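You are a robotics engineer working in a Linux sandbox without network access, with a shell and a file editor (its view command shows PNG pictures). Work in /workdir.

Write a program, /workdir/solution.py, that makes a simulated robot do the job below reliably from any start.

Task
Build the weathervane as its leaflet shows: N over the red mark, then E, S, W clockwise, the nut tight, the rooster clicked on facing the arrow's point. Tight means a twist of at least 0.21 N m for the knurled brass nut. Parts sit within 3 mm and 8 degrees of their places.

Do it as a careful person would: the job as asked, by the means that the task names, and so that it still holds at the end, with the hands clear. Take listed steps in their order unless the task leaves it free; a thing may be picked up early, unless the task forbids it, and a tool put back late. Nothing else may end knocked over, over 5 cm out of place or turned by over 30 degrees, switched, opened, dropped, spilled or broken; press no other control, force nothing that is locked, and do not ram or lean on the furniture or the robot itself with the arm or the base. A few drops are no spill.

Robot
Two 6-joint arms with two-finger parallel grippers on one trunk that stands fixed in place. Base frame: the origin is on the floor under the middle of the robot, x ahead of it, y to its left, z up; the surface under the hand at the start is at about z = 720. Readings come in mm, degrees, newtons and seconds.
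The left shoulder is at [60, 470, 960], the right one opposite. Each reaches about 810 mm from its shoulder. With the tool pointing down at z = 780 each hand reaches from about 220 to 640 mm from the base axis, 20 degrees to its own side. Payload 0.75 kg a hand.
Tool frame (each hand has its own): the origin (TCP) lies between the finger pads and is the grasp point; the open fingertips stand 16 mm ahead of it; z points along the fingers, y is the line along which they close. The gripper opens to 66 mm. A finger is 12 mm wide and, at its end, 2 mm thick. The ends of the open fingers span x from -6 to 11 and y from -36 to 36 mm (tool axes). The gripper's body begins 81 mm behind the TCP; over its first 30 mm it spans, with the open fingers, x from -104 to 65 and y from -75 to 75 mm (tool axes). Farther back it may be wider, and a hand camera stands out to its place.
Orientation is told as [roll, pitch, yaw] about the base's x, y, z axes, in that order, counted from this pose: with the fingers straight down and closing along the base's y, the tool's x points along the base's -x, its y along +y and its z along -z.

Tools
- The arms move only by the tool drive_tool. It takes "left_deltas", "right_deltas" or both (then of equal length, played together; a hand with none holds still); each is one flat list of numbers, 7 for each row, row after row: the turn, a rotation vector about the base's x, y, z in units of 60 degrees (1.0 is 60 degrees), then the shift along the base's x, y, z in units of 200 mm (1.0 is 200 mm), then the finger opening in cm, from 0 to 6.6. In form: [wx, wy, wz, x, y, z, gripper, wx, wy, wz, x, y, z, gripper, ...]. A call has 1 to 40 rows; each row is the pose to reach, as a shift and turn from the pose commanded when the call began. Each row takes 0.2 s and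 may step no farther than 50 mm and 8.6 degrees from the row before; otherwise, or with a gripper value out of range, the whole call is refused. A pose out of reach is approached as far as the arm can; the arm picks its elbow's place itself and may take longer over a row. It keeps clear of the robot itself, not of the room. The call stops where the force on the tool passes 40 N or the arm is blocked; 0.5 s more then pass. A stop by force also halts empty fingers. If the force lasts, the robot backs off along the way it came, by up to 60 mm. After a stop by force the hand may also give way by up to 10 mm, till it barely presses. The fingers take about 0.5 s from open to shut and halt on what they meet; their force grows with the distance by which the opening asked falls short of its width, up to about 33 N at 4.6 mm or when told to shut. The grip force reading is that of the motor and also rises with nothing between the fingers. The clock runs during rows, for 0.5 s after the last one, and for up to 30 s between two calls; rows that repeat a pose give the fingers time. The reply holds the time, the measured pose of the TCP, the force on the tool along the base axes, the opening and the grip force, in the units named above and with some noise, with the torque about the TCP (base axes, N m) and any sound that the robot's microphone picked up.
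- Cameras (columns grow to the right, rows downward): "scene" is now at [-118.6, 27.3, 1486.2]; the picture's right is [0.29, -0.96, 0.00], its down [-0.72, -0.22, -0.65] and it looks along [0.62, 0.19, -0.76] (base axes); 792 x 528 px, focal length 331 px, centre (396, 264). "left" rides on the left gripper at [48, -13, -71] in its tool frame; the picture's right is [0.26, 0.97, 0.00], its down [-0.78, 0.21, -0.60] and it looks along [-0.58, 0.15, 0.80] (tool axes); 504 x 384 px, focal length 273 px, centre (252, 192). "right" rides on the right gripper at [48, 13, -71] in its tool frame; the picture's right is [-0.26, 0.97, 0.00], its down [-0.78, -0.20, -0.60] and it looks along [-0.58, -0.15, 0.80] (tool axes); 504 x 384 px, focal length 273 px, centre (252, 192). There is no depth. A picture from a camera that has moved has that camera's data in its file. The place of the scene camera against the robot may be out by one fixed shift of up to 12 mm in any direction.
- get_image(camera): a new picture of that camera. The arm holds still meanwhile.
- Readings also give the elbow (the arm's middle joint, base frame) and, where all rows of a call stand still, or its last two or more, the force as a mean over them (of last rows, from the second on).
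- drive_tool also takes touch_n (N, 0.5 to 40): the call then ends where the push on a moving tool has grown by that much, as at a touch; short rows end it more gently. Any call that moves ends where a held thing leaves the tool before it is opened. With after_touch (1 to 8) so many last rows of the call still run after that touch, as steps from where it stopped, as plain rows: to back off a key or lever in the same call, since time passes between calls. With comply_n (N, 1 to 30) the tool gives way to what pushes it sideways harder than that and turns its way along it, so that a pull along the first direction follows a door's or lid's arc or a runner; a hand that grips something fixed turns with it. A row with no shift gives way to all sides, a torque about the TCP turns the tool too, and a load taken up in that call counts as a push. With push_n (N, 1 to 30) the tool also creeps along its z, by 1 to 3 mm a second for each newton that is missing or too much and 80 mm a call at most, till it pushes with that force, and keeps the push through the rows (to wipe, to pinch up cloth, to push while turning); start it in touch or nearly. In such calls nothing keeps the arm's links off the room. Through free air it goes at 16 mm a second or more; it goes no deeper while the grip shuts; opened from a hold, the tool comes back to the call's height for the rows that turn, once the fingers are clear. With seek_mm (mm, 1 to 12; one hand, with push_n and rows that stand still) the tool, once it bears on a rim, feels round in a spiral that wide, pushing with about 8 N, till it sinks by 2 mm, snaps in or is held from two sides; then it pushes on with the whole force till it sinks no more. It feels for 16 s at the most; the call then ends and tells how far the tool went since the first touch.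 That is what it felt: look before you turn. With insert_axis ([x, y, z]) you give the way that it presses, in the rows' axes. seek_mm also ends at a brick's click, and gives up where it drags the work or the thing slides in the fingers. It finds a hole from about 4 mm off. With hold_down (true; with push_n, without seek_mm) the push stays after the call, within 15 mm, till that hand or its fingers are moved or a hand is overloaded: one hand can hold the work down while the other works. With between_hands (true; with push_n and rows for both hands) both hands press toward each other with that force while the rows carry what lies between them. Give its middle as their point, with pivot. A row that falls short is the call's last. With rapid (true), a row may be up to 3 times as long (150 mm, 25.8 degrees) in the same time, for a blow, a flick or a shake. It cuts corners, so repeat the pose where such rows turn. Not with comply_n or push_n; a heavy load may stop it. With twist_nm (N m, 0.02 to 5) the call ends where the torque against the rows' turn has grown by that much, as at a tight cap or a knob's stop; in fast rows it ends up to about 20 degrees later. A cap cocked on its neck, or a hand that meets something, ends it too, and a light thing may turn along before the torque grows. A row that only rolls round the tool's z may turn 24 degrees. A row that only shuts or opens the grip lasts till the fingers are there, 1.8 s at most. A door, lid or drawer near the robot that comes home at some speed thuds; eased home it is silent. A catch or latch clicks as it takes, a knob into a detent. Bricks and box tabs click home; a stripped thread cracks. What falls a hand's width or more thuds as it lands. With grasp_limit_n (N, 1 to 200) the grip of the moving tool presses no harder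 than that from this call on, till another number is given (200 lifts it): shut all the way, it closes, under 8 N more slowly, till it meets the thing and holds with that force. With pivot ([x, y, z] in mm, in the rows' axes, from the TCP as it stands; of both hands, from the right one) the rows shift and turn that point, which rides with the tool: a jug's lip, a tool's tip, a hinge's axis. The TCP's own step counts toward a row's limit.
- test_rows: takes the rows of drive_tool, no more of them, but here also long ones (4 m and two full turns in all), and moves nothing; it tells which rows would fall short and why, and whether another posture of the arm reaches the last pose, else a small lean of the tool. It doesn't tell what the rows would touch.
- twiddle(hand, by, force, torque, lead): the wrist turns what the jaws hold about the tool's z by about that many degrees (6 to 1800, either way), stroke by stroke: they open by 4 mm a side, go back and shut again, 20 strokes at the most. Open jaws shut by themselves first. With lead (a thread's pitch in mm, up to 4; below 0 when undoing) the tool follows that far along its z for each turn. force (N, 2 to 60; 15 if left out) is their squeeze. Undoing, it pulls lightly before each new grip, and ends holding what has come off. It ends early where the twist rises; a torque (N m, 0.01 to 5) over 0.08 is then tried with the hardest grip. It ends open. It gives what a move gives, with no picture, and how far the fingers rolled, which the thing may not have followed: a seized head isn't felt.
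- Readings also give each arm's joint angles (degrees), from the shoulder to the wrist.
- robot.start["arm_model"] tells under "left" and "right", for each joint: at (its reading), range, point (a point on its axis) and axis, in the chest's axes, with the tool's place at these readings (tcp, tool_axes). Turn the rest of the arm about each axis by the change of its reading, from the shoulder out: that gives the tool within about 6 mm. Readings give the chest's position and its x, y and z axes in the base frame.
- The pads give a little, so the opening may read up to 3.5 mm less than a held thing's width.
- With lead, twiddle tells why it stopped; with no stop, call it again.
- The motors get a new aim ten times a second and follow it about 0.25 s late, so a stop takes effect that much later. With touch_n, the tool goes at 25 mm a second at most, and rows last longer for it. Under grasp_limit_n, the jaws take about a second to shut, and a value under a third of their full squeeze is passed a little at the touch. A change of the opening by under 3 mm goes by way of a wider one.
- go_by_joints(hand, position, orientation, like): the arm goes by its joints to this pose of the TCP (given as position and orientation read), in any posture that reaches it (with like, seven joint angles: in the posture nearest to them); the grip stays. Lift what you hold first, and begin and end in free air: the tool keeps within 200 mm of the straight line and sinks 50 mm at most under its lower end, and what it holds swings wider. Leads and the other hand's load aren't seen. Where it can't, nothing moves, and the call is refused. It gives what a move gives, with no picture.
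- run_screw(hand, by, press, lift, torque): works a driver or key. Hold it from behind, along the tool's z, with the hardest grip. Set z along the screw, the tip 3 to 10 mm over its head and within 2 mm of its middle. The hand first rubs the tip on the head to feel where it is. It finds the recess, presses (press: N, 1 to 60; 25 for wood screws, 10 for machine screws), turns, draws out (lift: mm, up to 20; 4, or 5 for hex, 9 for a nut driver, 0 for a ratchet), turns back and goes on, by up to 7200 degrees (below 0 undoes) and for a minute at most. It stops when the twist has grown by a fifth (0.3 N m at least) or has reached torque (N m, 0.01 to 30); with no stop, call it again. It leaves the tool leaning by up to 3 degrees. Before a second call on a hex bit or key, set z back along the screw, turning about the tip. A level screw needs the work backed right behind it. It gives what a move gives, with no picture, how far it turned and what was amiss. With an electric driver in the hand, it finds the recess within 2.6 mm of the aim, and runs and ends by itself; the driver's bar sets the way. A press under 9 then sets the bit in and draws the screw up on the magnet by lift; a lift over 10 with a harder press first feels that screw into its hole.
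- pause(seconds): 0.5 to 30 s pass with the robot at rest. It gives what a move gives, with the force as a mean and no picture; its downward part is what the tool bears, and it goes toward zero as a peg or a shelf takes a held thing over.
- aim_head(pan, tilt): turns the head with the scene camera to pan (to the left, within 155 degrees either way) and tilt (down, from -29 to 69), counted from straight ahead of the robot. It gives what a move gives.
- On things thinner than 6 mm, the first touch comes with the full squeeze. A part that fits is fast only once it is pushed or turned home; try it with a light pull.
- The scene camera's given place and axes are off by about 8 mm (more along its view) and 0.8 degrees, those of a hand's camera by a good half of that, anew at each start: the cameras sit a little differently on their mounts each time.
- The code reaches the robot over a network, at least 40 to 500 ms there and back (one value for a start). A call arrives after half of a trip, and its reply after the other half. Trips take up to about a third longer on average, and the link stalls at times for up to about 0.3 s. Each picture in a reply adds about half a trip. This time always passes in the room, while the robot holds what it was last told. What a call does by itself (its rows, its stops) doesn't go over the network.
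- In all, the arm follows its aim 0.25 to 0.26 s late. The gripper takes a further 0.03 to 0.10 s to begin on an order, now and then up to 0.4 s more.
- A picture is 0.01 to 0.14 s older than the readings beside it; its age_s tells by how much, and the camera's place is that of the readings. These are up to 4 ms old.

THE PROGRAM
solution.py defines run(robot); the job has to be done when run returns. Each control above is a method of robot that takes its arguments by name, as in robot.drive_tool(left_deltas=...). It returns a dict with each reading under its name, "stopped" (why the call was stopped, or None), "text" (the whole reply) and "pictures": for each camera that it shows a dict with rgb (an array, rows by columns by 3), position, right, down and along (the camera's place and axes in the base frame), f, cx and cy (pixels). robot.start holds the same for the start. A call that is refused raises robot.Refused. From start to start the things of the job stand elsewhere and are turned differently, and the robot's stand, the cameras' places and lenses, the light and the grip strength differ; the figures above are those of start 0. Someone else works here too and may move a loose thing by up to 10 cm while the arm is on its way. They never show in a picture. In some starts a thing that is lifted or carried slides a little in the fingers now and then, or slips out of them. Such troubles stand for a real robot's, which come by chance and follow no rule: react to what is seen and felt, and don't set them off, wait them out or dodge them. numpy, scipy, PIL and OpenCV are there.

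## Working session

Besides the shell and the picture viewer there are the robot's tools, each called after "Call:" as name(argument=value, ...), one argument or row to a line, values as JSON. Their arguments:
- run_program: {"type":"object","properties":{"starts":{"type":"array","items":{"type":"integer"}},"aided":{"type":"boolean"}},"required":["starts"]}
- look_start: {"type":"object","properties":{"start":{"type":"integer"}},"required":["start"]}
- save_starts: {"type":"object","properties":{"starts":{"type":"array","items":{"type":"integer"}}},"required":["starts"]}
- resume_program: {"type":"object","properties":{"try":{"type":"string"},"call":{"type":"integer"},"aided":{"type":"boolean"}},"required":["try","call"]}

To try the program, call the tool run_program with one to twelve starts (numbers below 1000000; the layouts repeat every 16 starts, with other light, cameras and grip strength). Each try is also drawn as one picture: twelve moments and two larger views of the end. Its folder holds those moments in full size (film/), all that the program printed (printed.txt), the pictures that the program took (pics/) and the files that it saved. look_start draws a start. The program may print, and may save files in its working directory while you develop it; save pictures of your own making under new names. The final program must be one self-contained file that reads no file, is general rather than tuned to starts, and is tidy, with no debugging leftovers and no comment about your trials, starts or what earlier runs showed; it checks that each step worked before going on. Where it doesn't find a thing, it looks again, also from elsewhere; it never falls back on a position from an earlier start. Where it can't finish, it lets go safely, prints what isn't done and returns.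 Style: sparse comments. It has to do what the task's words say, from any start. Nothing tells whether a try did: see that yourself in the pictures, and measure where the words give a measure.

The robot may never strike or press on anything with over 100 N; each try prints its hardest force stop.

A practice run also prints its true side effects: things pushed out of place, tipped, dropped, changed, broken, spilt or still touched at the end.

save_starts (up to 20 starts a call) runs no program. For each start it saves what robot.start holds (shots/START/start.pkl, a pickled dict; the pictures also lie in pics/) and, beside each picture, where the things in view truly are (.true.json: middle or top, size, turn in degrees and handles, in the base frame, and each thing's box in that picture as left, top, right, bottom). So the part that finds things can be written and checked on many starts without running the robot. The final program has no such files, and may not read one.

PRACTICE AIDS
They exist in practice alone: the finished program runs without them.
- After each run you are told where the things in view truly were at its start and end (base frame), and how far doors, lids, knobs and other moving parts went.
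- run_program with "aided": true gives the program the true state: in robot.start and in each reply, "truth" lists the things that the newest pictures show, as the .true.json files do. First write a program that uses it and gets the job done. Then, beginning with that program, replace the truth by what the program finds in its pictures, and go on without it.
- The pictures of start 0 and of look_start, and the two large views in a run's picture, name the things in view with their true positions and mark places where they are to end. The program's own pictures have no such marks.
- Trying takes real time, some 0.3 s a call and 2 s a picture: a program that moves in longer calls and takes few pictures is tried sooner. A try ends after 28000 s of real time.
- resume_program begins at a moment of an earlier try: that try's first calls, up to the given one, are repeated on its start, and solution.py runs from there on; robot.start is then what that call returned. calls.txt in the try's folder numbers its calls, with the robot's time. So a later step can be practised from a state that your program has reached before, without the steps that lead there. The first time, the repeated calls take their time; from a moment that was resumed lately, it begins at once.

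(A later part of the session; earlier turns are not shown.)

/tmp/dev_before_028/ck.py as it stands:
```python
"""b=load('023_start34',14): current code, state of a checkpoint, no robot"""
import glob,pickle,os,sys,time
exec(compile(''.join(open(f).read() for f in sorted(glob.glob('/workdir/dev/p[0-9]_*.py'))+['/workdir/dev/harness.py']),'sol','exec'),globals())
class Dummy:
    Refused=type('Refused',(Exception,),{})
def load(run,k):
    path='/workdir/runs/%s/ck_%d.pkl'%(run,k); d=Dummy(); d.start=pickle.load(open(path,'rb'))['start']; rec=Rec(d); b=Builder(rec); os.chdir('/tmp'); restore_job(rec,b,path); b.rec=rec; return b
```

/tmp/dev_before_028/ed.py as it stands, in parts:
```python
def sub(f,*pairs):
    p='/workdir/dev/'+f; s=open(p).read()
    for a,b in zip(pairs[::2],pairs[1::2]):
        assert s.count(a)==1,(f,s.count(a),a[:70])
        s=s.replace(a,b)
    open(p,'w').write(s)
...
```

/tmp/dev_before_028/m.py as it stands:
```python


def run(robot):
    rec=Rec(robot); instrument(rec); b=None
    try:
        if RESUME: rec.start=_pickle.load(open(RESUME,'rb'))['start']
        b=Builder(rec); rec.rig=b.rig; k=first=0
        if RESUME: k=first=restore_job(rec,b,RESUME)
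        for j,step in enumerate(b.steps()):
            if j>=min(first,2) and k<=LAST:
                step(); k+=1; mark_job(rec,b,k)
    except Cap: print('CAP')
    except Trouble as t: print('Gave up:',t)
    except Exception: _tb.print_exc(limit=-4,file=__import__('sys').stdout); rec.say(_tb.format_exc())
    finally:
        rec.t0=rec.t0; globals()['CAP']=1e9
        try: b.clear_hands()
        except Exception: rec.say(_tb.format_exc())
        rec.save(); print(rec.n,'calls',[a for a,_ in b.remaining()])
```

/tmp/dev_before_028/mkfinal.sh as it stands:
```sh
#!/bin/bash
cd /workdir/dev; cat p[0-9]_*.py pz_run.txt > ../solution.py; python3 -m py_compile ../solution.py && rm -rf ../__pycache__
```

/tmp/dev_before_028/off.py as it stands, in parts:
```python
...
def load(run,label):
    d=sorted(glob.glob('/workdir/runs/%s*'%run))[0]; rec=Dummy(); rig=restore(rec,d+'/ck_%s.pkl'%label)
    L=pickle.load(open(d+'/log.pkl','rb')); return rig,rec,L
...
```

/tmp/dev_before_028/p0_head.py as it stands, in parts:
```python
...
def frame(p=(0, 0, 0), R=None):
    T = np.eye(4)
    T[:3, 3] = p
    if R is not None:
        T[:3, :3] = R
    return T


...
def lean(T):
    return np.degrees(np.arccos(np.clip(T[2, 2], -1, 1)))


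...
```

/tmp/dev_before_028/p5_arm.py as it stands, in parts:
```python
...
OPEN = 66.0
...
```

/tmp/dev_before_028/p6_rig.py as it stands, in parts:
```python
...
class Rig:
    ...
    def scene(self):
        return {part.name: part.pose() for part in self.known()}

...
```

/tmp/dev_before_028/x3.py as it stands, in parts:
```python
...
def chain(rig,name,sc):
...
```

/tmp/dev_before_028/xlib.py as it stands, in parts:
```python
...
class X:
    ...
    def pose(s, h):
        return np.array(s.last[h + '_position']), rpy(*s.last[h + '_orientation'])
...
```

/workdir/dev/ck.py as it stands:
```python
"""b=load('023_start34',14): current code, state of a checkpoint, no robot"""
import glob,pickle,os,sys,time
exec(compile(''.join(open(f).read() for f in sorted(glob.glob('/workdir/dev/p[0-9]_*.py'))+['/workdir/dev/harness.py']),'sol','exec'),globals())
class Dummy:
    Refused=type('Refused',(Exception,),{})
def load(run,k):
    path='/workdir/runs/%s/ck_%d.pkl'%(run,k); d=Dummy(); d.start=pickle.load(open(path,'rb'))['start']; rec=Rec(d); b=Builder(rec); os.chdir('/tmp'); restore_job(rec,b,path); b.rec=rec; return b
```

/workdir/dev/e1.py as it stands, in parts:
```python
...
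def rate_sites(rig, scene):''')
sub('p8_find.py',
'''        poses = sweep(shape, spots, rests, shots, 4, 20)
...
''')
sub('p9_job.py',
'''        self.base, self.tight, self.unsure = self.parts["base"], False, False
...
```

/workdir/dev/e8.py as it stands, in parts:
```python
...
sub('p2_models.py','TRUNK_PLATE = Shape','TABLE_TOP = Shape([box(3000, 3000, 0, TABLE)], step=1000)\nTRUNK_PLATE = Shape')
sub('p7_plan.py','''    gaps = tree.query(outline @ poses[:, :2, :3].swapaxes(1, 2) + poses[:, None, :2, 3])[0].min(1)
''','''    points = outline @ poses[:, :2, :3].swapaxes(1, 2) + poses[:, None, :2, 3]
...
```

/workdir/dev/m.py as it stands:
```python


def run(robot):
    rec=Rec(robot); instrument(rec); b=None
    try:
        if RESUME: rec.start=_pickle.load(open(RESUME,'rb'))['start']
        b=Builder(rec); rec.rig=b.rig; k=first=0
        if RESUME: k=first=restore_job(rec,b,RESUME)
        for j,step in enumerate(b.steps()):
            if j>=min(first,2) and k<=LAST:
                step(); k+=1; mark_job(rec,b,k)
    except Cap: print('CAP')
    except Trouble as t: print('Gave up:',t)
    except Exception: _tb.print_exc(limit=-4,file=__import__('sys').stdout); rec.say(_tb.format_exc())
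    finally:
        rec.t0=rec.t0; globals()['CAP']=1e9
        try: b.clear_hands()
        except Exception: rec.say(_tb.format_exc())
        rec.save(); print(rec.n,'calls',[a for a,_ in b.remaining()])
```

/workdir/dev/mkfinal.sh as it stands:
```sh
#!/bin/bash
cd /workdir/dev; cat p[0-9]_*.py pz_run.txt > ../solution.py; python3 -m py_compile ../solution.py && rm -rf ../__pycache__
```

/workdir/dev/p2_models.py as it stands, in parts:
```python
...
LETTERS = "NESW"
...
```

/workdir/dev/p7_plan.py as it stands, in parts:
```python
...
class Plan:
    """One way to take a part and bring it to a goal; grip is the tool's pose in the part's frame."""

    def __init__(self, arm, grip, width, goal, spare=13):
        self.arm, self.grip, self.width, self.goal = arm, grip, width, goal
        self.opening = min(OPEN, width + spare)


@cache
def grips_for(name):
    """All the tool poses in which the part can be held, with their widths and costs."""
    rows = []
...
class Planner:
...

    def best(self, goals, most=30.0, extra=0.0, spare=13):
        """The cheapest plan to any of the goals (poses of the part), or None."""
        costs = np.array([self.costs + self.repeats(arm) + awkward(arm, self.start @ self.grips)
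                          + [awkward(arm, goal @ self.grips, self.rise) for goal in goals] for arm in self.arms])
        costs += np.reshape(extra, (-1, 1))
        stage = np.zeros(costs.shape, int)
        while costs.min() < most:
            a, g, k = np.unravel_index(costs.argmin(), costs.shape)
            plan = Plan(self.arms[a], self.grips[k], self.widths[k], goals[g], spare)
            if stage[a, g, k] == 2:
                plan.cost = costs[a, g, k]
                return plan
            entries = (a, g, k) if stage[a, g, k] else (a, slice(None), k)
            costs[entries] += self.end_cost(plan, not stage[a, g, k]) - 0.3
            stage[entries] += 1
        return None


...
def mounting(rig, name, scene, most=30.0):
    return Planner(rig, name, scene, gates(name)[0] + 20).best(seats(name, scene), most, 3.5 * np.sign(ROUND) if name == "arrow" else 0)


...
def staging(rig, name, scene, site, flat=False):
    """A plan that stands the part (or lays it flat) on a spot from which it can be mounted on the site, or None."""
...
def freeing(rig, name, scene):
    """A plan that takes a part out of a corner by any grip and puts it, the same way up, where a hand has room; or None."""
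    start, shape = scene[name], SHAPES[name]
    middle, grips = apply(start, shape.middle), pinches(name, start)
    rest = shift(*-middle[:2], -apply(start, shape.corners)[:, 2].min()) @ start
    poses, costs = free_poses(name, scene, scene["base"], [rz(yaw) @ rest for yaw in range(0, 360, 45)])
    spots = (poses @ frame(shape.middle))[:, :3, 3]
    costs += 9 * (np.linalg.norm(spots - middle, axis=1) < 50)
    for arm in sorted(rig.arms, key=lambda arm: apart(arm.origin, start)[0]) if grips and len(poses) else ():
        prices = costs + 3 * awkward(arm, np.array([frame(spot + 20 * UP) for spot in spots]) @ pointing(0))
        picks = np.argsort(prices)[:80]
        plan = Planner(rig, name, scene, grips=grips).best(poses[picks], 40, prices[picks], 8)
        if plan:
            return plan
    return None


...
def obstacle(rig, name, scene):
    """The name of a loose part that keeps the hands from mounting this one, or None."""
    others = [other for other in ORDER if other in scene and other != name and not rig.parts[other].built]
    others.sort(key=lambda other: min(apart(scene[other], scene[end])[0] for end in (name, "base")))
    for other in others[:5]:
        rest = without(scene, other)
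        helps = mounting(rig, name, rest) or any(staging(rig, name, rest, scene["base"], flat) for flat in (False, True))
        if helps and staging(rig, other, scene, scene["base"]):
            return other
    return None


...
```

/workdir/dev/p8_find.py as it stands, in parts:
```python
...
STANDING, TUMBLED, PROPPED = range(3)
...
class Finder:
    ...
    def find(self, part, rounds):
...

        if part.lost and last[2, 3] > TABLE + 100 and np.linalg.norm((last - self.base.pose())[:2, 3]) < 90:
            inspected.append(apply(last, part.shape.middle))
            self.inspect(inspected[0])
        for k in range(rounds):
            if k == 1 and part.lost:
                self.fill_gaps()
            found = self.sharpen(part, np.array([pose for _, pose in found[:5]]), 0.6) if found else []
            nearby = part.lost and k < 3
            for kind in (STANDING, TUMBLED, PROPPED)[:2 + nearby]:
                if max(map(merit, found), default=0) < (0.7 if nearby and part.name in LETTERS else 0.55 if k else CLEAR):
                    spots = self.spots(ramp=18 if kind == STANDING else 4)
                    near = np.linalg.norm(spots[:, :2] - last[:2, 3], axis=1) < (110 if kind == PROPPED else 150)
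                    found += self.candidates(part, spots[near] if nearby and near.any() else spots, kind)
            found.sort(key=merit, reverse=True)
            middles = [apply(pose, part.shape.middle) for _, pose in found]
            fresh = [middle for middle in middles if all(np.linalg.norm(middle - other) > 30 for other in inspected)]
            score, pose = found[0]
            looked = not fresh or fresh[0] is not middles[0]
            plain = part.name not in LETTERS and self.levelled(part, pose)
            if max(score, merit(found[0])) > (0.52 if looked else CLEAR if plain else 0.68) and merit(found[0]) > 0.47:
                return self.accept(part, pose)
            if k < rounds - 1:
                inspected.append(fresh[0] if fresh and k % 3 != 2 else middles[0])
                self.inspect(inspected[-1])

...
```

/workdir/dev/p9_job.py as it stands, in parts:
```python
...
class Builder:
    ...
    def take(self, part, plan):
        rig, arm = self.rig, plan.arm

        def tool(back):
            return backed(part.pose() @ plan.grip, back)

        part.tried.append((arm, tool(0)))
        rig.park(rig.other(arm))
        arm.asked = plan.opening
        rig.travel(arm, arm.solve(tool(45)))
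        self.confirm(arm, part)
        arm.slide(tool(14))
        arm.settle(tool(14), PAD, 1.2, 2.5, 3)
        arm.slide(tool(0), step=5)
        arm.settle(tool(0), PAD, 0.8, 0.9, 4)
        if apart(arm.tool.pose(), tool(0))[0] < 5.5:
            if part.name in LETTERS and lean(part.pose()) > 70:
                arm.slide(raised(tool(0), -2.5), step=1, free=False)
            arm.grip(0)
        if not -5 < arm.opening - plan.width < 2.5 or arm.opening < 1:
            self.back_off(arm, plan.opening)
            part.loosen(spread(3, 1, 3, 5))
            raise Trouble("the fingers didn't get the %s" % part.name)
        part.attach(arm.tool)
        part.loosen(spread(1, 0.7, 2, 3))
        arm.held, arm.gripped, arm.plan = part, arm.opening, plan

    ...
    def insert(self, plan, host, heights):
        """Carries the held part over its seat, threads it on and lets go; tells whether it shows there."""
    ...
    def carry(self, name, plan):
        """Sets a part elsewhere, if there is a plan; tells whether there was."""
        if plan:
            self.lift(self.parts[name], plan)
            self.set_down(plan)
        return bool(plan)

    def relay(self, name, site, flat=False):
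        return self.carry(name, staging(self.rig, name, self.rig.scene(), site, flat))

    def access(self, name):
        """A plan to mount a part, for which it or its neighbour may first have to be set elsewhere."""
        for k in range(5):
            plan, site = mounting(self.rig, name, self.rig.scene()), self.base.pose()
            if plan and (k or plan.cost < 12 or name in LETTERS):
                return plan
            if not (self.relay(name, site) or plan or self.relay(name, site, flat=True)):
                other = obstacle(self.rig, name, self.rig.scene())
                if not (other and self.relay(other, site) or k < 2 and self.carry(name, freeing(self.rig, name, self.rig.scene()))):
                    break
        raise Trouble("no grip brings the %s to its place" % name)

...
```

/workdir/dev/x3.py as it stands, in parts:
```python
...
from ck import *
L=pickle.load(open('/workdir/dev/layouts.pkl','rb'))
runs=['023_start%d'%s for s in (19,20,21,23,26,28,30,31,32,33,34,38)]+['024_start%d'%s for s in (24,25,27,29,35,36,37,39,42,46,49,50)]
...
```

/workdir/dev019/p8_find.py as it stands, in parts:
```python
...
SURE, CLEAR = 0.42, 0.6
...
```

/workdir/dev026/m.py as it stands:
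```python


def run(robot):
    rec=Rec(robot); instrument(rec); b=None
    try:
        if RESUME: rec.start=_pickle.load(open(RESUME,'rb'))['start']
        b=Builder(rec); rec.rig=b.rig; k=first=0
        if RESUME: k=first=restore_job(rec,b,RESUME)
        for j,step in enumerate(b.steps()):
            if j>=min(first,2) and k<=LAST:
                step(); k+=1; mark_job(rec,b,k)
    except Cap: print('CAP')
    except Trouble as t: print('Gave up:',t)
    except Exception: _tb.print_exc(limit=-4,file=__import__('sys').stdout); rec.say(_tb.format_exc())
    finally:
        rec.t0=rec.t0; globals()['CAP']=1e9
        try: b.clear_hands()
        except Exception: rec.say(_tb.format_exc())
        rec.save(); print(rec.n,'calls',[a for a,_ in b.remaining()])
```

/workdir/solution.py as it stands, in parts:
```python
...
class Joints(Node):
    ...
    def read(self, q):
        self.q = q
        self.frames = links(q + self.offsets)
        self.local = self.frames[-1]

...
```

```bash
cd /workdir/runs; grep -h -E "found|seek" 027_start*/trace.txt 028_start*/trace.txt | head -5 | cut -c1-220; for d in 027_start* 028_start*; do awk -v d=$d '/Setback|DROP|slipped/{f=1} f && /found/{print d, $0}' $d/trace.txt | cut -c1-200; done | head -70; grep -n "found\|cands" ../dev/harness.py ../dev/m.py | cut -c1-260
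```

```text
[40 113s 147r]  found block R.blo:86 L.blo:83 L.blo:80 L.blo:80 L.blo:82 L.blo:84 R.blo:78 R.blo:- R.blo:- R.blo:77 R.blo:83 R.blo:- L.blo:- L.blo:- -
[40 113s 181r]  found cross R.cro:- L.cro:84 L.cro:74 L.cro:79 L.cro:72 L.cro:- R.cro:85 R.cro:- R.cro:- R.cro:- R.cro:81 R.cro:- L.cro:- L.cro:- err [-0.  0.  1.] yaw -0 lean 0/0
[40 113s 197r]  found cupola R.cup:- L.cup:97 L.cup:- L.cup:- L.cup:- L.cup:96 R.cup:86 R.cup:- R.cup:- R.cup:- R.cup:94 R.cup:- L.cup:- L.cup:- err [-0.  0.  1.] yaw 0 lean 1/0
[40 113s 210r]  found roof R.roo:- L.roo:- L.roo:83 L.roo:82 L.roo:86 L.roo:- R.roo:82 R.roo:- R.roo:- R.roo:72 R.roo:69 R.roo:- L.roo:- L.roo:88 err [ 0. -0. -0.] yaw -0 lean 0/0
[40 113s 244r]  found rooster R.roo:68 L.roo:- L.roo:- L.roo:- L.roo:- L.roo:68 R.roo:- R.roo:79 R.roo:71 R.roo:- R.roo:- R.roo:- L.roo:- L.roo:- err [-0. -0.  1.] yaw -0 lean 0/0
027_start100 [179 504s 852r]  found large ball L.lar:86 L.lar:- L.lar:87 L.lar:85 L.lar:90 R.lar:88 R.lar:- R.lar:87 R.lar:86 R.lar:- L.lar:86 L.lar:- err [-1. -1. -0.] yaw 0 lean 0/0
027_start100 [328 855s 1356r]  found nut L.nut:95 R.nut:94 R.nut:- R.nut:60 R.nut:- R.nut:86 L.nut:- L.nut:73 L.nut:- R.nut:76 L.nut:- L.nut:- L.nut:- L.nut:- err [-1.  1. -1.] yaw 0 lean 2/0
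027_start101 [122 325s 754r]  found cupola L.cup:83 L.cup:72 L.cup:- L.cup:- L.cup:- R.cup:79 R.cup:- R.cup:- R.cup:- R.cup:79 L.cup:73 L.cup:86 err [ 0. -1.  0.] yaw 0 lean 0/0
027_start101 [199 528s 1005r]  found roof L.roo:74 L.roo:69 L.roo:- L.roo:77 L.roo:- R.roo:70 R.roo:- R.roo:- R.roo:79 R.roo:77 L.roo:73 L.roo:69 err [ 0.  0. -0.] yaw -0 lean 129/129
027_start101 [242 672s 1195r]  found roof L.roo:77 L.roo:59 L.roo:- L.roo:- L.roo:- R.roo:70 R.roo:- R.roo:- R.roo:77 R.roo:63 L.roo:82 L.roo:64 R.roo:- err [ 1. -1. -1.] yaw 15 lean 122/122
027_start101 [288 816s 1390r]  found roof L.roo:72 L.roo:62 L.roo:- L.roo:- L.roo:- R.roo:68 R.roo:- R.roo:- R.roo:80 R.roo:68 L.roo:74 L.roo:74 R.roo:- err [ 1. -0. -1.] yaw -0 lean 116/116
027_start103 [115 298s 661r]  found cupola L.cup:- L.cup:80 L.cup:76 L.cup:- L.cup:- R.cup:59 R.cup:- R.cup:- R.cup:- R.cup:71 L.cup:76 L.cup:73 err [1. 0. 2.] yaw 22 lean 20/112
027_start104 [84 233s 655r]  found arrow L.arr:80 L.arr:- L.arr:- L.arr:81 L.arr:79 R.arr:71 R.arr:- R.arr:70 R.arr:- R.arr:- err [-2.  1. -0.] yaw -0 lean 0/0
027_start104 [84 233s 657r]  found nut L.nut:91 L.nut:- L.nut:- L.nut:65 L.nut:84 R.nut:85 R.nut:38 R.nut:- R.nut:75 R.nut:80 err [-2. -0. -1.] yaw 0 lean 0/180
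027_start104 [119 330s 864r]  found nut L.nut:90 L.nut:- L.nut:- L.nut:63 L.nut:85 R.nut:86 R.nut:83 R.nut:- R.nut:80 R.nut:81 err [-3.  1. -1.] yaw 0 lean 0/180
027_start104 [291 756s 2029r]  found large ball R.lar:- R.lar:- R.lar:83 R.lar:84 L.lar:- L.lar:- L.lar:- L.lar:90 L.lar:- R.lar:- L.lar:- L.lar:- L.lar:- L.lar:80 err [1. 0. 0.] yaw 0 lean 0/0
027_start104 [358 944s 2235r]  found cross L.cro:80 L.cro:79 L.cro:78 L.cro:- L.cro:71 R.cro:- R.cro:- R.cro:- R.cro:75 R.cro:65 err [-0.  0.  0.] yaw -1 lean 0/0
027_start104 [401 1103s 2391r]  found cross L.cro:75 L.cro:- L.cro:74 L.cro:- L.cro:69 R.cro:- R.cro:- R.cro:- R.cro:79 R.cro:72 L.cro:68 L.cro:70 err [0. 0. 0.] yaw 1 lean 11/11
027_start104 [473 1335s 2663r]  found rooster L.roo:68 L.roo:- L.roo:- L.roo:73 L.roo:68 R.roo:71 R.roo:68 R.roo:- R.roo:69 R.roo:- err [ 0. -0.  1.] yaw -0 lean 0/0
027_start104 [548 1594s 2972r]  found small ball L.sma:- L.sma:- L.sma:- L.sma:66 R.sma:68 R.sma:- R.sma:- R.sma:- R.sma:- L.sma:77 L.sma:77 R.sma:73 R.sma:72 L.sma:- err [-0.  0.  0.] yaw 0 lean 2/0
027_start105 [111 316s 715r]  found rooster L.roo:65 L.roo:- L.roo:- L.roo:64 L.roo:68 R.roo:73 R.roo:- R.roo:- R.roo:75 R.roo:- L.roo:70 L.roo:69 L.roo:- R.roo:- err [-1.  0.  1.] yaw -14 lean 81/81
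027_start105 [166 467s 921r]  found cupola L.cup:91 L.cup:91 L.cup:- L.cup:85 L.cup:- R.cup:77 R.cup:- R.cup:- R.cup:84 R.cup:81 L.cup:74 L.cup:88 err [-1.  0.  0.] yaw 1 lean 1/0
027_start105 [173 507s 996r]  found rooster L.roo:- L.roo:- L.roo:- L.roo:69 R.roo:64 R.roo:- R.roo:- R.roo:- R.roo:- L.roo:65 L.roo:63 L.roo:71 L.roo:68 R.roo:62 err [ 0. -1.  1.] yaw -13 lean 81/81
027_start105 [275 713s 1281r]  found arrow L.arr:- L.arr:- L.arr:- L.arr:59 L.arr:70 R.arr:- R.arr:75 R.arr:77 R.arr:72 R.arr:- err [-0. -1. -0.] yaw -0 lean 0/0
027_start105 [280 734s 1303r]  found large ball L.lar:84 L.lar:83 L.lar:- L.lar:78 L.lar:85 R.lar:86 R.lar:81 R.lar:- R.lar:89 R.lar:86 L.lar:80 L.lar:78 err [ 0.  0. -0.] yaw 0 lean 1/180
027_start105 [286 771s 1384r]  found W L.W:- L.W:- L.W:63 L.W:55 R.W:- R.W:- R.W:69 R.W:64 R.W:65 L.W:54 L.W:- L.W:47 L.W:58 L.W:- err [ 0. -1. -1.] yaw 0 lean 8/9
027_start105 [369 982s 1656r]  found cross L.cro:- L.cro:68 L.cro:- R.cro:70 R.cro:- R.cro:- R.cro:- R.cro:70 L.cro:66 L.cro:66 L.cro:61 L.cro:71 R.cro:- L.cro:71 err [-0.  0.  1.] yaw -0 lean 9/9
027_start105 [443 1167s 2035r]  found small ball L.sma:82 L.sma:- L.sma:- L.sma:83 L.sma:82 R.sma:83 R.sma:- R.sma:82 R.sma:- R.sma:83 L.sma:72 L.sma:- err [ 0. -1. -0.] yaw 0 lean 0/0
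027_start106 [229 635s 1289r]  found large ball R.lar:76 R.lar:- R.lar:- L.lar:- L.lar:- L.lar:- L.lar:- R.lar:82 L.lar:69 L.lar:71 L.lar:- L.lar:- R.lar:82 R.lar:77 err [-0.  0.  1.] yaw 0 lean 2/0
027_start106 [292 800s 1533r]  found cross L.cro:69 L.cro:66 L.cro:56 L.cro:- L.cro:- R.cro:64 R.cro:- R.cro:- R.cro:- R.cro:58 err [-0.  0. -0.] yaw -0 lean 0/0
027_start106 [378 1075s 2104r]  found small ball L.sma:- L.sma:67 R.sma:- R.sma:85 R.sma:- R.sma:86 R.sma:- L.sma:- L.sma:70 L.sma:69 L.sma:69 R.sma:- L.sma:63 L.sma:71 err [-0.  0. -1.] yaw 0 lean 59
027_start106 [383 1105s 2162r]  found N R.N:- R.N:- R.N:58 R.N:- R.N:- L.N:51 L.N:55 L.N:- L.N:53 R.N:55 L.N:- L.N:- R.N:56 R.N:57 err [-1.  1. -0.] yaw 0 lean 0/0
027_start106 [387 1148s 2243r]  found E R.E:61 R.E:- R.E:- L.E:70 L.E:- L.E:70 L.E:- R.E:56 L.E:- L.E:53 R.E:59 R.E:65 R.E:58 R.E:62 err [-0. -1.  0.] yaw -0 lean 0/0
027_start106 [395 1231s 2399r]  found S L.S:- L.S:- L.S:- R.S:29 L.S:16 L.S:23 R.S:- R.S:77 R.S:33 R.S:34 R.S:61 R.S:- R.S:85 R.S:84 err [ 58. -19. -16.] yaw 178 lean 11/0
027_start106 [494 1562s 2863r]  found nut L.nut:- L.nut:- L.nut:- L.nut:88 L.nut:- R.nut:77 R.nut:- R.nut:79 R.nut:- R.nut:76 L.nut:59 L.nut:60 err [-1. -1. -0.] yaw 0 lean 0/0
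027_start106 [602 2176s 3613r]  found S L.S:- L.S:- L.S:- L.S:- L.S:16 R.S:- R.S:- R.S:75 R.S:- R.S:- R.S:27 R.S:29 R.S:70 R.S:61 err [-31. -37.   0.] yaw -0 lean 2/0
027_start106 [837 2846s 4442r]  found S L.S:- L.S:- R.S:79 R.S:- R.S:33 R.S:- R.S:30 R.S:14 R.S:38 L.S:- R.S:52 R.S:64 R.S:60 R.S:33 err [-119.   52.  -12.] yaw 179 lean 13/0
027_start106 [893 3111s 4711r]  found S R.S:50 R.S:- R.S:- R.S:55 R.S:- L.S:- R.S:61 R.S:52 R.S:46 R.S:55 R.S:61 R.S:- R.S:56 R.S:59 err [2. 1. 0.] yaw 0 lean 0/0
027_start107 [142 431s 851r]  found cupola R.cup:- R.cup:- R.cup:94 R.cup:78 L.cup:78 L.cup:86 L.cup:81 L.cup:74 L.cup:- L.cup:- L.cup:88 L.cup:- L.cup:- L.cup:- err [ 0. -1.  1.] yaw 0 lean 1/0
027_start107 [142 431s 865r]  found small ball R.sma:- R.sma:- R.sma:- R.sma:- L.sma:- L.sma:77 L.sma:- L.sma:50 L.sma:- L.sma:- L.sma:- L.sma:- L.sma:- L.sma:- err [ 1. -1.  0.] yaw 0 lean 0/0
027_start107 [231 701s 1274r]  found roof R.roo:69 R.roo:- R.roo:- R.roo:77 R.roo:66 L.roo:- L.roo:- L.roo:77 L.roo:79 L.roo:- R.roo:- L.roo:- L.roo:- L.roo:- err [0. 0. 0.] yaw -0 lean 0/0
027_start107 [568 1577s 2626r]  found W L.W:- L.W:- L.W:- L.W:68 L.W:61 R.W:71 R.W:68 R.W:- R.W:76 R.W:79 R.W:74 R.W:71 err [-1.  0.  0.] yaw 0 lean 90/90
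027_start108 [190 512s 1128r]  found arrow L.arr:65 L.arr:- L.arr:85 L.arr:- L.arr:70 R.arr:- R.arr:73 R.arr:66 R.arr:- err [-0. -2. -0.] yaw -0 lean 0/0
027_start108 [218 619s 1333r]  found large ball R.lar:73 R.lar:- L.lar:77 L.lar:84 L.lar:85 L.lar:75 L.lar:77 L.lar:80 R.lar:- R.lar:- L.lar:85 L.lar:84 L.lar:78 L.lar:79 err [ 2. -2. -0.] yaw 0 lean 
027_start108 [548 1522s 2779r]  found N R.N:- R.N:- R.N:83 R.N:- L.N:- L.N:- L.N:- L.N:- R.N:85 R.N:82 L.N:- L.N:- L.N:- L.N:- err [284. 213.  -3.] yaw -91 lean 15/90
027_start109 [197 523s 1325r]  found roof L.roo:84 L.roo:81 L.roo:- L.roo:- R.roo:71 R.roo:74 R.roo:68 R.roo:69 R.roo:68 L.roo:- L.roo:- L.roo:- L.roo:- L.roo:83 err [3. 0. 0.] yaw -0 lean 0/0
027_start109 [367 910s 2021r]  found nut L.nut:80 L.nut:- L.nut:- L.nut:80 L.nut:79 R.nut:- R.nut:- R.nut:75 R.nut:89 R.nut:- L.nut:78 L.nut:79 err [-1. -0. -0.] yaw 0 lean 0/0
027_start109 [573 1537s 2855r]  found N L.N:- L.N:- L.N:73 L.N:64 R.N:- R.N:- R.N:77 R.N:- R.N:66 L.N:64 L.N:65 R.N:81 R.N:80 L.N:- err [0. 1. 1.] yaw 1 lean 90/90
027_start109 [729 1993s 3413r]  found N L.N:- L.N:- L.N:- L.N:71 L.N:75 R.N:- R.N:- R.N:82 R.N:- R.N:64 R.N:68 R.N:86 L.N:- err [1. 1. 0.] yaw 0 lean 90/90
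027_start109 [792 2212s 3667r]  found N L.N:- L.N:- L.N:- L.N:64 L.N:65 R.N:- R.N:- R.N:74 R.N:- R.N:70 R.N:76 R.N:67 L.N:- err [1. 0. 0.] yaw 0 lean 90/90
027_start109 [902 2549s 4054r]  found N L.N:66 L.N:- L.N:- L.N:74 L.N:73 R.N:81 R.N:- R.N:67 R.N:80 R.N:- err [1. 1. 0.] yaw -0 lean 90/90
027_start109 [940 2689s 4233r]  found N L.N:67 L.N:- L.N:- L.N:71 L.N:73 R.N:82 R.N:- R.N:66 R.N:81 R.N:- err [1. 1. 1.] yaw 1 lean 90/90
027_start110 [82 250s 792r]  found cross L.cro:71 L.cro:84 L.cro:72 L.cro:- L.cro:- R.cro:77 R.cro:- R.cro:- R.cro:- R.cro:78 err [-0.  0.  1.] yaw -0 lean 0/0
027_start111 [101 316s 817r]  found arrow L.arr:- L.arr:- L.arr:- L.arr:- R.arr:- R.arr:- R.arr:- R.arr:- R.arr:- R.arr:84 R.arr:79 L.arr:- R.arr:71 R.arr:56 err [-203. -139.  -23.] yaw 3 lean 41/0
027_start111 [160 487s 1045r]  found cupola L.cup:71 L.cup:84 L.cup:85 L.cup:85 L.cup:- R.cup:82 R.cup:- R.cup:- R.cup:- R.cup:91 L.cup:73 L.cup:- err [-1. -0.  0.] yaw -0 lean 1/0
027_start111 [282 812s 1604r]  found arrow R.arr:86 R.arr:73 R.arr:- R.arr:- R.arr:- L.arr:64 L.arr:66 R.arr:- R.arr:- L.arr:66 R.arr:- R.arr:- R.arr:- R.arr:- err [ 1. -1. -1.] yaw 0 lean 0/0
028_start112 [222 636s 1091r]  found large ball R.lar:- R.lar:52 R.lar:78 R.lar:51 R.lar:57 R.lar:- R.lar:- L.lar:- L.lar:80 L.lar:- L.lar:- L.lar:79 L.lar:67 L.lar:64 err [1. 1. 0.] yaw 0 lean 89/90
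028_start112 [369 1110s 1465r]  found large ball L.lar:89 L.lar:64 L.lar:70 L.lar:75 L.lar:- R.lar:73 R.lar:- R.lar:- R.lar:62 R.lar:59 L.lar:84 L.lar:73 L.lar:- err [1. 0. 0.] yaw 0 lean 89/90
028_start112 [466 1359s 1738r]  found cross L.cro:75 L.cro:- L.cro:71 L.cro:- L.cro:69 R.cro:68 R.cro:- R.cro:- R.cro:68 R.cro:70 R.cro:70 R.cro:67 err [ 0.  2. -1.] yaw 1 lean 10/10
028_start113 [150 422s 845r]  found cupola R.cup:43 R.cup:- R.cup:- L.cup:51 L.cup:53 L.cup:- L.cup:- R.cup:- R.cup:- R.cup:- L.cup:38 L.cup:37 L.cup:48 L.cup:52 err [  17. -101.   -5.] yaw -0 lean 12
028_start114 [222 533s 963r]  found cross L.cro:69 L.cro:78 L.cro:69 L.cro:- L.cro:- R.cro:70 R.cro:- R.cro:- R.cro:70 R.cro:71 L.cro:62 L.cro:64 err [-1.  1.  0.] yaw -0 lean 0/0
028_start115 [122 344s 704r]  found large ball L.lar:78 L.lar:- R.lar:85 R.lar:68 R.lar:66 R.lar:77 R.lar:- L.lar:- L.lar:80 R.lar:- R.lar:70 R.lar:78 R.lar:63 L.lar:- err [ 1.  1. -0.] yaw 0 lean 89/
028_start115 [122 344s 708r]  found small ball L.sma:- L.sma:- R.sma:75 R.sma:- R.sma:67 R.sma:74 R.sma:- L.sma:- L.sma:- R.sma:- R.sma:69 R.sma:78 R.sma:60 L.sma:- err [ 1.  0. -1.] yaw 0 lean 0/180
028_start115 [288 732s 1345r]  found cross L.cro:79 L.cro:- L.cro:73 L.cro:- L.cro:81 R.cro:73 R.cro:- R.cro:- R.cro:- R.cro:76 L.cro:73 L.cro:73 err [-0.  0.  1.] yaw -0 lean 9/9
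028_start115 [442 1070s 1741r]  found nut L.nut:71 L.nut:- L.nut:- L.nut:78 L.nut:77 R.nut:- R.nut:81 R.nut:- R.nut:- R.nut:89 L.nut:80 L.nut:77 err [ 0. -0. -0.] yaw 0 lean 0/0
028_start115 [470 1154s 1831r]  found nut L.nut:- L.nut:- L.nut:- L.nut:79 L.nut:- R.nut:81 R.nut:85 R.nut:- R.nut:82 R.nut:- err [-0.  0. -0.] yaw 0 lean 0/0
028_start116 [285 651s 1085r]  found nut L.nut:72 L.nut:73 L.nut:72 R.nut:77 R.nut:- R.nut:75 R.nut:- R.nut:78 L.nut:- L.nut:- L.nut:- R.nut:- L.nut:- L.nut:- err [ 1. -2. -1.] yaw 0 lean 8/0
028_start117 [151 393s 773r]  found roof L.roo:- L.roo:77 L.roo:77 L.roo:- L.roo:- R.roo:67 R.roo:- R.roo:- R.roo:65 R.roo:66 L.roo:72 L.roo:76 R.roo:- L.roo:- err [ 3. -1.  0.] yaw -1 lean 1/0
028_start117 [254 614s 1034r]  found cross L.cro:69 L.cro:- L.cro:65 L.cro:- L.cro:- R.cro:71 R.cro:- R.cro:- R.cro:71 R.cro:72 L.cro:61 L.cro:- err [ 1.  1. -0.] yaw -1 lean 0/0
028_start117 [716 1609s 2301r]  found arrow R.arr:68 R.arr:77 R.arr:- R.arr:71 R.arr:- L.arr:68 L.arr:51 R.arr:70 R.arr:- R.arr:- L.arr:- L.arr:- R.arr:- R.arr:67 err [ 1. -1.  1.] yaw 0 lean 0/0
028_start118 [109 316s 676r]  found nut R.nut:- R.nut:89 R.nut:- R.nut:- L.nut:- L.nut:- R.nut:81 L.nut:- L.nut:- L.nut:- L.nut:- L.nut:- R.nut:82 R.nut:81 err [-1. -0. -3.] yaw 0 lean 2/180
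028_start118 [238 685s 1119r]  found roof R.roo:- R.roo:72 R.roo:76 R.roo:64 L.roo:77 L.roo:- L.roo:- L.roo:- R.roo:- L.roo:- L.roo:- L.roo:- L.roo:87 L.roo:78 err [-0.  1. -0.] yaw 1 lean 129/129
028_start119 [197 479s 888r]  found large ball R.lar:- R.lar:- R.lar:75 R.lar:78 L.lar:- L.lar:- L.lar:- L.lar:86 R.lar:- L.lar:- L.lar:90 L.lar:85 L.lar:88 L.lar:89 err [ 1. -1.  0.] yaw 0 lean 0/0
028_start119 [278 662s 1076r]  found cross L.cro:- L.cro:69 L.cro:- L.cro:- R.cro:61 R.cro:- R.cro:- R.cro:- R.cro:62 L.cro:70 L.cro:66 L.cro:68 L.cro:69 R.cro:- err [ 1.  1. -0.] yaw 0 lean 12/12
028_start119 [666 1492s 2112r]  found arrow R.arr:67 R.arr:59 R.arr:- R.arr:76 L.arr:- L.arr:64 L.arr:75 L.arr:- L.arr:- R.arr:- L.arr:62 L.arr:- L.arr:72 L.arr:- err [2. 1. 0.] yaw 0 lean 0/0
../dev/harness.py:94:    wrap_(Finder,'candidates',lambda s,r,x,part,sp,tum:rec.say('  cands',part.name,['','tumbled','propped'][tum],len(s.shots),[(int(100*v),*(inv(s.board.pose())@P)[:3,3].round().astype(int).tolist(),int(lean(P))) for v,P in sorted(r,key=la
../dev/harness.py:95:    wrap_(Finder,'accept',lambda s,r,x,part,pose:rec.say(' found',part.name,scores(),err(s,part.name)),lambda *a:fits.clear())
```

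```bash
cd /workdir/runs; grep -n -E "found|Setback|step|DROP|drop|cands" 028_start120/trace.txt | sed -n '10,60p' | cut -c1-70,150-290 | head -50; ls 028_start120 028_start113 | tr '\n' ' '; grep -n "LOUVRED" -B3 -A3 ../dev/p2_models.py | cut -c1-200
```

```text
12:[40 86s 233r]   cands rooster  15 [(65, 164, 39, 9, 0), (42, 160, 4
13:[40 86s 235r]  found rooster R.roo:71 L.roo:- L.roo:- L.roo:- L.roorr [-2.  1.  1.] yaw 0 lean 0/0
14:[40 86s 285r]   cands arrow  15 [(71, 136, -128, 12, 3), (58, 136, 
15:[40 86s 287r]  found arrow R.arr:82 L.arr:70 L.arr:- L.arr:- L.arr: err [-3.  1.  0.] yaw -0 lean 0/0
16:[40 86s 291r]   cands large ball  15 [(63, -122, 164, 0, 2), (35, 1
17:[40 86s 295r]   cands small ball  15 [(69, 106, 81, 9, 0), (50, -19
18:[40 86s 296r]  found small ball R.sma:84 L.sma:68 L.sma:- L.sma:- Lma:- err [-1. -0.  0.] yaw 0 lean 0/0
19:[40 86s 300r]   cands nut  15 [(73, -18, -56, 9, 0), (33, 79, 166, 
20:[40 86s 301r]  found nut R.nut:82 L.nut:85 L.nut:- L.nut:69 L.nut:8 err [-0.  1. -0.] yaw 0 lean 0/0
21:[40 86s 304r]   cands large ball  15 [(62, -121, 164, -1, 3), (36, 
22:[45 128s 343r]  found large ball L.lar:77 L.lar:82 L.lar:75 L.lar:-lar:79 err [ 2. -1. -0.] yaw 0 lean 1/0
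25:[52 144s 379r] == step 1 cpu 48
35:[86 236s 558r] DROP arrow row 0 of 12 at [ 300.4 -127.8  845.7]
42:[112 284s 627r]   cands arrow  10 [(69, 138, -127, 11, 1), (56, 137
43:[112 284s 627r]  found arrow L.arr:70 L.arr:- L.arr:- L.arr:79 L.ar0
61:[186 471s 905r] == step 2 cpu 136
70:[221 531s 968r] == step 3 cpu 138
79:[253 585s 1028r] == step 4 cpu 141
82:[263 607s 1047r] DROP large ball row 9 of 23 at [459.   52.5 921.8]
89:[300 699s 1125r]   cands large ball  14 [(54, -155, -20, 13, 29), (
90:[300 699s 1127r]   cands large ball tumbled 14 [(28, 87, -169, 18, 
91:[300 699s 1129r]   cands large ball propped 14 [(26, 60, -142, 9, 7
92:[307 722s 1145r]   cands large ball  17 [(22, 75, -112, 10, 81), (2
93:[307 722s 1147r]   cands large ball tumbled 17 [(26, 110, -168, 17,
94:[307 722s 1149r]   cands large ball propped 17 [(26, 60, -142, 9, 7
95:[307 722s 1149r]  found large ball L.lar:- L.lar:- R.lar:77 R.lar:-3 R.lar:- err [-0.  0.  1.] yaw 0 lean 27/90
136:[463 1062s 1543r]   cands large ball  12 [(19, 94, -173, 5, 76), (
137:[463 1062s 1544r]   cands large ball tumbled 12 [(32, 111, -199, 1
138:[463 1062s 1546r]   cands large ball propped 12 [(29, 78, -141, 12
139:[468 1078s 1558r]   cands large ball  14 [(27, -6, -76, 207, 9), (
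140:[468 1078s 1559r]   cands large ball tumbled 14 [(31, -98, -166, 1
141:[468 1078s 1561r]   cands large ball propped 14 [(20, 62, -116, 23
142:[473 1095s 1574r]   cands large ball  16 [(19, 72, -145, 0, 73), (
143:[473 1095s 1575r]   cands large ball tumbled 16 [(30, -114, -193, 
144:[473 1095s 1577r]   cands large ball propped 16 [(22, 60, -119, 19
145:[477 1108s 1589r]   cands large ball  18 [(54, 52, 116, 12, 28), (
146:[477 1108s 1594r]   cands large ball tumbled 18 [(74, 61, 106, 24,
147:[477 1108s 1594r]  found large ball L.lar:79 R.lar:76 R.lar:82 R.l:- L.lar:82 err [ 1. -1.  1.] yaw 0 lean 90/90
170:[548 1260s 1824r] == step 5 cpu 257
173:[559 1284s 1850r] DROP cross row 18 of 25 at [ 285.6   72.9 1094.2
180:[592 1373s 1947r]   cands cross  12 [(72, -104, -136, 10, 0), (72,
181:[592 1373s 1947r]  found cross L.cro:79 L.cro:- L.cro:75 L.cro:- L.] yaw -0 lean 0/0
191:[635 1471s 2050r]   cands cross  12 [(55, -174, -124, 11, 0), (22,
192:[635 1471s 2052r]   cands cross tumbled 12 [(73, -174, -124, 26, 1
193:[635 1471s 2052r]  found cross L.cro:77 L.cro:77 L.cro:74 L.cro:-  1.] yaw -3 lean 180/180
028_start113: calls.txt ck_1.pkl ck_2.pkl film film.png log.pkl pics printed.txt solution.py trace.txt  028_start120: calls.txt ck_1.pkl ck_2.pkl ck_3.pkl ck_4.pkl ck_5.pkl film film.png log.pkl pics printed.txt solution.py trace.txt 75-
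76-SHAPES = make_shapes()
77-UNMARKED = Shape(SHAPES["base"].solids, step=2.0)
78:LOUVRED = Shape(SHAPES["cupola"].solids, [(apply(rz(turn) @ shift(0, -27.9, z) @ rx(90), rect(34, 2.3, 0)), apply(rz(turn), (0, -1, 0)))
79-                                          for turn in range(0, 360, 90) for z in range(14, 39, 6)])
80-ROD = Shape(SHAPES["base"].solids[1:], step=1.0)
81-TIP, KNEE = (8.9, -1.1, 0.16, 1.7, 16), (19.6, -20.2, 5.44, 25.7, -38)
```

```bash
cd /workdir/dev; rm -rf /tmp/dev_before_029; mkdir /tmp/dev_before_029; cp p[0-9]_*.py harness.py m.py /tmp/dev_before_029/; cat > /tmp/e.py <<'EOF'
import sys; sys.path.insert(0,'/workdir/dev')
from ed import sub
sub('p7_plan.py',
'''    """One way to take a part and bring it to a goal; grip is the tool's pose in the part's frame."""

    def __init__(self, arm, grip, width, goal, spare=13):
        self.arm, self.grip, self.width, self.goal = arm, grip, width, goal
        self.opening = min(OPEN, width + spare)
''',
'''    """One way to take a part and bring it to a goal; grip is the tool's pose in the part's frame.

    In a rough grip the fingers have little room, and the part may turn as they close.
    """

    def __init__(self, arm, grip, width, goal, rough=False):
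        self.arm, self.grip, self.width, self.goal = arm, grip, width, goal
        self.opening = min(OPEN, width + (8 if rough else 13))
        self.least = max(1, width - max(5, 0.3 * width * rough))
''',
'def best(self, goals, most=30.0, extra=0.0, spare=13):','def best(self, goals, most=30.0, extra=0.0, rough=False):',
'self.widths[k], goals[g], spare)','self.widths[k], goals[g], rough)',
'.best(poses[picks], 40, prices[picks], 8)','.best(poses[picks], 40, prices[picks], rough=True)',
'''    """The name of a loose part that keeps the hands from mounting this one, or None."""''',
'''    """A loose part that keeps the hands from mounting this one, and a plan to set it aside; or None twice."""''',
'''        if helps and staging(rig, other, scene, scene["base"]):
            return other
    return None
''',
'''        plan = helps and (staging(rig, other, scene, scene["base"]) or freeing(rig, other, scene))
        if plan:
            return other, plan
    return None, None
''')
sub('p9_job.py',
'if not -5 < arm.opening - plan.width < 2.5 or arm.opening < 1:','if not plan.least < arm.opening < plan.width + 2.5:',
'''            plan, site = mounting(self.rig, name, self.rig.scene()), self.base.pose()
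''','''            scene, site = self.rig.scene(), self.base.pose()
            plan = mounting(self.rig, name, scene)
''',
'''            if not (self.relay(name, site) or plan or self.relay(name, site, flat=True)):
                other = obstacle(self.rig, name, self.rig.scene())
                if not (other and self.relay(other, site) or k < 2 and self.carry(name, freeing(self.rig, name, self.rig.scene()))):
                    break
''','''            if not (self.relay(name, site) or plan or self.relay(name, site, flat=True) or self.carry(*obstacle(self.rig, name, scene))
                    or k < 2 and self.carry(name, freeing(self.rig, name, scene))):
                break
''')
sub('p8_find.py',
'''            nearby = part.lost and k < 3
            for kind in (STANDING, TUMBLED, PROPPED)[:2 + nearby]:
                if max(map(merit, found), default=0) < (0.7 if nearby and part.name in LETTERS else 0.55 if k else CLEAR):
''','''            nearby, least = part.lost and k < 3, CLEAR if part.lost and part.name not in LETTERS and k < 5 else 0.52
            for kind in (STANDING, TUMBLED, PROPPED)[:2 + (nearby or part.lost and k == 4)]:
                if max(map(merit, found), default=0) < (0.7 if nearby and part.name in LETTERS else max(least, 0.55) if k else CLEAR):
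''',
'> (0.52 if looked else','> (least if looked else')
EOF
python3 /tmp/e.py; grep -n "obstacle\|spare\|freeing" harness.py m.py x8.py x3.py | cut -c1-260; cat x8.py | head -60; grep -n -E "Setback|== step" ../runs/028_start121/trace.txt | tail -12 | cut -c1-150; ls ../runs/028_start121
```

```text
harness.py:118:    wrap_(Builder,'carry',lambda *a:0,lambda s,name,plan:plan and rec.say('carry',name,ds(plan),'spare %.0f'%(plan.opening-plan.width),'to',ps(plan.goal)))
x8.py:10:        if not s and not freed: s=freeing(rig,name,sc); how='FREE'; freed=bool(s)
x8.py:12:            who=obstacle(rig,name,sc); s=who and staging(rig,who,sc,site); how='o'
x8.py:20:    b=load(run,k); sc={**b.rig.scene(),name:T}; t=time.time(); s=freeing(b.rig,name,sc)
x3.py:38:            who=obstacle(rig,name,sc); s=who and staging(rig,who,sc,site)
from ck import *
def chain(rig,name,sc):
    out=[]; freed=False
    for k in range(6):
        t=time.time(); plan,site=mounting(rig,name,sc),sc['base']
        if plan and (k or plan.cost<12 or name in LETTERS): return out+['mount '+ds(plan)],True
        s=staging(rig,name,sc,site); who=name; how='s'
        if not s and plan: continue
        if not s: s=staging(rig,name,sc,site,True); how='f'
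        if not s and not freed: s=freeing(rig,name,sc); how='FREE'; freed=bool(s)
        if not s:
            who=obstacle(rig,name,sc); s=who and staging(rig,who,sc,site); how='o'
        if not s: return out,False
        out.append('%s:%s->l%.0f %s %.0fs'%(how,who[:5],lean(s.goal),ds(s),time.time()-t)); sc={**sc,who:s.goal}
    return out,False
if __name__=='__main__':
  for f in sorted(glob.glob('/tmp/case_*.pkl')):
    run,k,name,T=pickle.load(open(f,'rb'))
    if name=='roof' or '1_3.' in f: continue
    b=load(run,k); sc={**b.rig.scene(),name:T}; t=time.time(); s=freeing(b.rig,name,sc)
    print(f[10:-4],name,ds(s),s and ps(s.goal),'%.0fs'%(time.time()-t),s and chain(b.rig,name,{**sc,name:s.goal}),flush=True)
26:[48 147s 354r] == step 1 cpu 49
57:[143 479s 1113r] == step 2 cpu 264
66:[175 537s 1168r] == step 3 cpu 266
75:[208 596s 1222r] == step 4 cpu 268
84:[240 655s 1286r] == step 5 cpu 271
93:[276 722s 1353r] == step 6 cpu 273
102:[308 781s 1414r] == step 7 cpu 275
123:[376 942s 1574r] == step 8 cpu 285
149:[503 1222s 2005r] == step 9 cpu 290
168:[565 1358s 2154r] == step 10 cpu 308
202:[662 1643s 2459r] == step 11 cpu 381
222:[732 1753s 2615r] == step 12 cpu 385
calls.txt
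ck_1.pkl
ck_10.pkl
ck_11.pkl
ck_12.pkl
ck_2.pkl
ck_3.pkl
ck_4.pkl
ck_5.pkl
ck_6.pkl
ck_7.pkl
ck_8.pkl
ck_9.pkl
film
film.png
log.pkl
pics
printed.txt
solution.py
trace.txt
```

```bash
cd /workdir/dev; sed -i 's/who=obstacle(rig,name,sc); s=who and staging(rig,who,sc,site)/who,s=obstacle(rig,name,sc)/' x8.py x3.py; tail -14 ../runs/028_start121/trace.txt | cut -c1-170; cat > /tmp/t121.py <<'EOF'
import sys; sys.path.insert(0,'/workdir/dev')
from x8 import *
b=load('028_start121',12); sc=b.rig.scene()
print({n:(p.built,p.known) for n,p in b.parts.items() if not p.built})
print('rooster',ps(sc['rooster']),lean(sc['rooster']))
t=time.time(); print(chain(b.rig,'W',sc),time.time()-t)
EOF
timeout 400 python3 /tmp/t121.py
```

```text
[807 1981s 2840r]  base (511.2 224.5 729.1 y-123.2 l0.0) (511.2 224.5 729.1 y-123.2 l0.0) base true [505.0, 222.0, 831.0] yaw -124.0 tilt 0 z [729.0, 934.0]
[829 2041s 2897r]  reloc 10 R.bas:- R.bas:- R.bas:82 R.bas:64 L.boa:70 L.boa:90 L.boa:80 L.boa:66 L.boa:79 R.boa:72 R.boa:93 R.boa:70 R.boa:81 R.boa:84 err [-1.  0.  0.] 
[829 2041s 2897r]  stocked N:53/988 E:60/837 S:56/1034 W:49/512 arr:64/1756 roo:61/3164
[829 2041s 2898r] no relay W False
[829 2041s 2898r] no relay W True
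[829 2041s 2900r] RAISE no grip brings the W to its place 
[829 2041s 2900r] TROUBLE None  [None, None]
[831 2052s 2909r]  base (511.3 224.6 729.1 y-123.2 l0.0) (511.3 224.6 729.1 y-123.2 l0.0) base true [505.0, 222.0, 831.0] yaw -124.0 tilt 0 z [729.0, 934.0]
[853 2113s 2964r]  reloc 10 R.bas:- R.bas:- R.bas:81 R.bas:66 L.boa:69 L.boa:89 L.boa:80 L.boa:65 L.boa:80 R.boa:73 R.boa:93 R.boa:70 R.boa:82 R.boa:84 err [-1.  0.  0.] 
[853 2113s 2965r]  stocked N:53/976 E:59/889 S:54/1040 W:50/499 arr:65/1750 roo:60/3121
[853 2113s 2965r] no relay W False
[853 2113s 2965r] no relay W True
[853 2113s 2971r] RAISE no grip brings the W to its place 
[853 2113s 2971r] TROUBLE None  [None, None]
{'board': (False, True), 'base': (False, True), 'block': (False, True), 'W': (False, True), 'arrow': (False, True), 'rooster': (False, True)}
rooster (507.3 16.3 737.1 y-102.5 l67.9) 67.92276488001411
(['o:roost->l68 L68 w36 x9(2.7) 3s', 'mount L0 w5 x0(-0.6)'], True) 2.7366526126861572
```

```bash
cd /workdir; dev/mkfinal.sh; python3 -m pyflakes solution.py 2>&1 | head; wc solution.py; awk 'length>150' solution.py | wc -l; grep -n -i -E "start [0-9]|trial|earlier|debug|pickle|open\(|truth|print\(" solution.py | cut -c1-160; python3 - <<'EOF'
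import ast,re,collections
src=open('/workdir/solution.py').read(); t=ast.parse(src)
names=[n.name for n in ast.walk(t) if isinstance(n,(ast.FunctionDef,ast.ClassDef))]
for n in t.body:
    if isinstance(n,ast.Assign):
        for x in ast.walk(n.targets[0]):
            if isinstance(x,ast.Name): names.append(x.id)
c=collections.Counter(re.findall(r'[A-Za-z_]\w*',src))
print('unused:',[n for n in names if c[n]<2])
EOF
ls; pgrep -af python | head
```

```text
python3.13: No module named pyflakes
  2711  17105 136801 solution.py
0
2531:                print("Setback: the nut is upside down and slid past its thread")
2648:                print("Setback:", trouble)
2707:        print("Giving up:", trouble)
2711:        print("Not done:", words)
unused: ['run', 'rays']
dev
dev019
dev020
dev024
dev026
pics
runs
shots
solution.py
start0
```

```bash
cd /workdir/dev; grep -n "rays" -A4 p[0-9]_*.py | cut -c1-160; grep -ln "rays" *.py | tr '\n' ' '; cat p3_vision.py | sed -n 1,60p
```

```text
p3_vision.py:31:    def rays(self, pixels):
p3_vision.py-32-        flat = (np.asarray(pixels, float) - self.centre) / self.f
p3_vision.py-33-        return np.concatenate([flat, np.ones_like(flat[..., :1])], -1)
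p3_vision.py-34-
p3_vision.py-35-    def holds(self, pixels, border=3):
p3_vision.py 

# ---------------------------------------------------------------- edge fitting

BINS = 8


def camera_pose(picture):
    u, _, vt = np.linalg.svd(np.c_[picture["right"], picture["down"], picture["along"]])
    return frame(picture["position"], u @ vt)


class View:
    """One picture with the gradient maps that the fitting needs."""

    def __init__(self, picture):
        self.rgb = np.ascontiguousarray(picture["rgb"])
        self.f = float(picture["f"])
        self.centre = np.array([picture["cx"], picture["cy"]]) - 0.5
        self.size = np.array(self.rgb.shape[1::-1])
        self.told = camera_pose(picture)
        smooth = cv2.GaussianBlur(self.rgb.astype(np.float32), (0, 0), 0.7)
        gain = 140 / (cv2.GaussianBlur(smooth.mean(2), (0, 0), 2.5)[..., None] + 40)
        self.gx = cv2.Scharr(smooth, -1, 1, 0) * gain / 32
        self.gy = cv2.Scharr(smooth, -1, 0, 1) * gain / 32
        self.maps = {}

    def project(self, points):
        return points[..., :2] / np.maximum(points[..., 2:], 1.0) * self.f + self.centre

    def rays(self, pixels):
        flat = (np.asarray(pixels, float) - self.centre) / self.f
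        return np.concatenate([flat, np.ones_like(flat[..., :1])], -1)

    def holds(self, pixels, border=3):
        return ((pixels > border) & (pixels < self.size - 1 - border)).all(-1)

    def sample(self, image, pixels):
        pixels = pixels.astype(np.float32)
        return cv2.remap(image, pixels[..., 0], pixels[..., 1], cv2.INTER_LINEAR, borderMode=cv2.BORDER_REPLICATE)

    def response(self, reach):
        """For each edge direction, how clearly such an edge runs within reach of each pixel."""
        if reach not in self.maps:
            xx, yy, xy = ((a * b).sum(2) for a, b in ((self.gx, self.gx), (self.gy, self.gy), (self.gx, self.gy)))
            total = xx + yy + 60
            disc = cv2.getStructuringElement(cv2.MORPH_ELLIPSE, (2 * reach - 1, 2 * reach - 1))
            maps = []
            for a in np.arange(BINS) * 2 * np.pi / BINS:
                agree = np.maximum(0, ((xx - yy) * float(np.cos(a)) + xy * float(2 * np.sin(a))) / total) ** 2
                maps.append(cv2.GaussianBlur(cv2.dilate(agree, disc), (0, 0), 0.5 * reach + 0.2))
            maps = np.array(maps)
            self.maps[reach] = (120 * (maps - 0.5 * np.roll(maps, BINS // 2, 0))).astype(np.int8)
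        return self.maps[reach]

    def crossings(self, pixels, normals, reach, keep=3):
        """The clearest edges along each normal: their offsets and their weights."""
        steps = np.arange(-reach - 1, reach + 1.1, 0.5)
        tangents = normals[:, ::-1] * (-1, 1)
        line = pixels[:, None] + steps[:, None] * normals[:, None]
```

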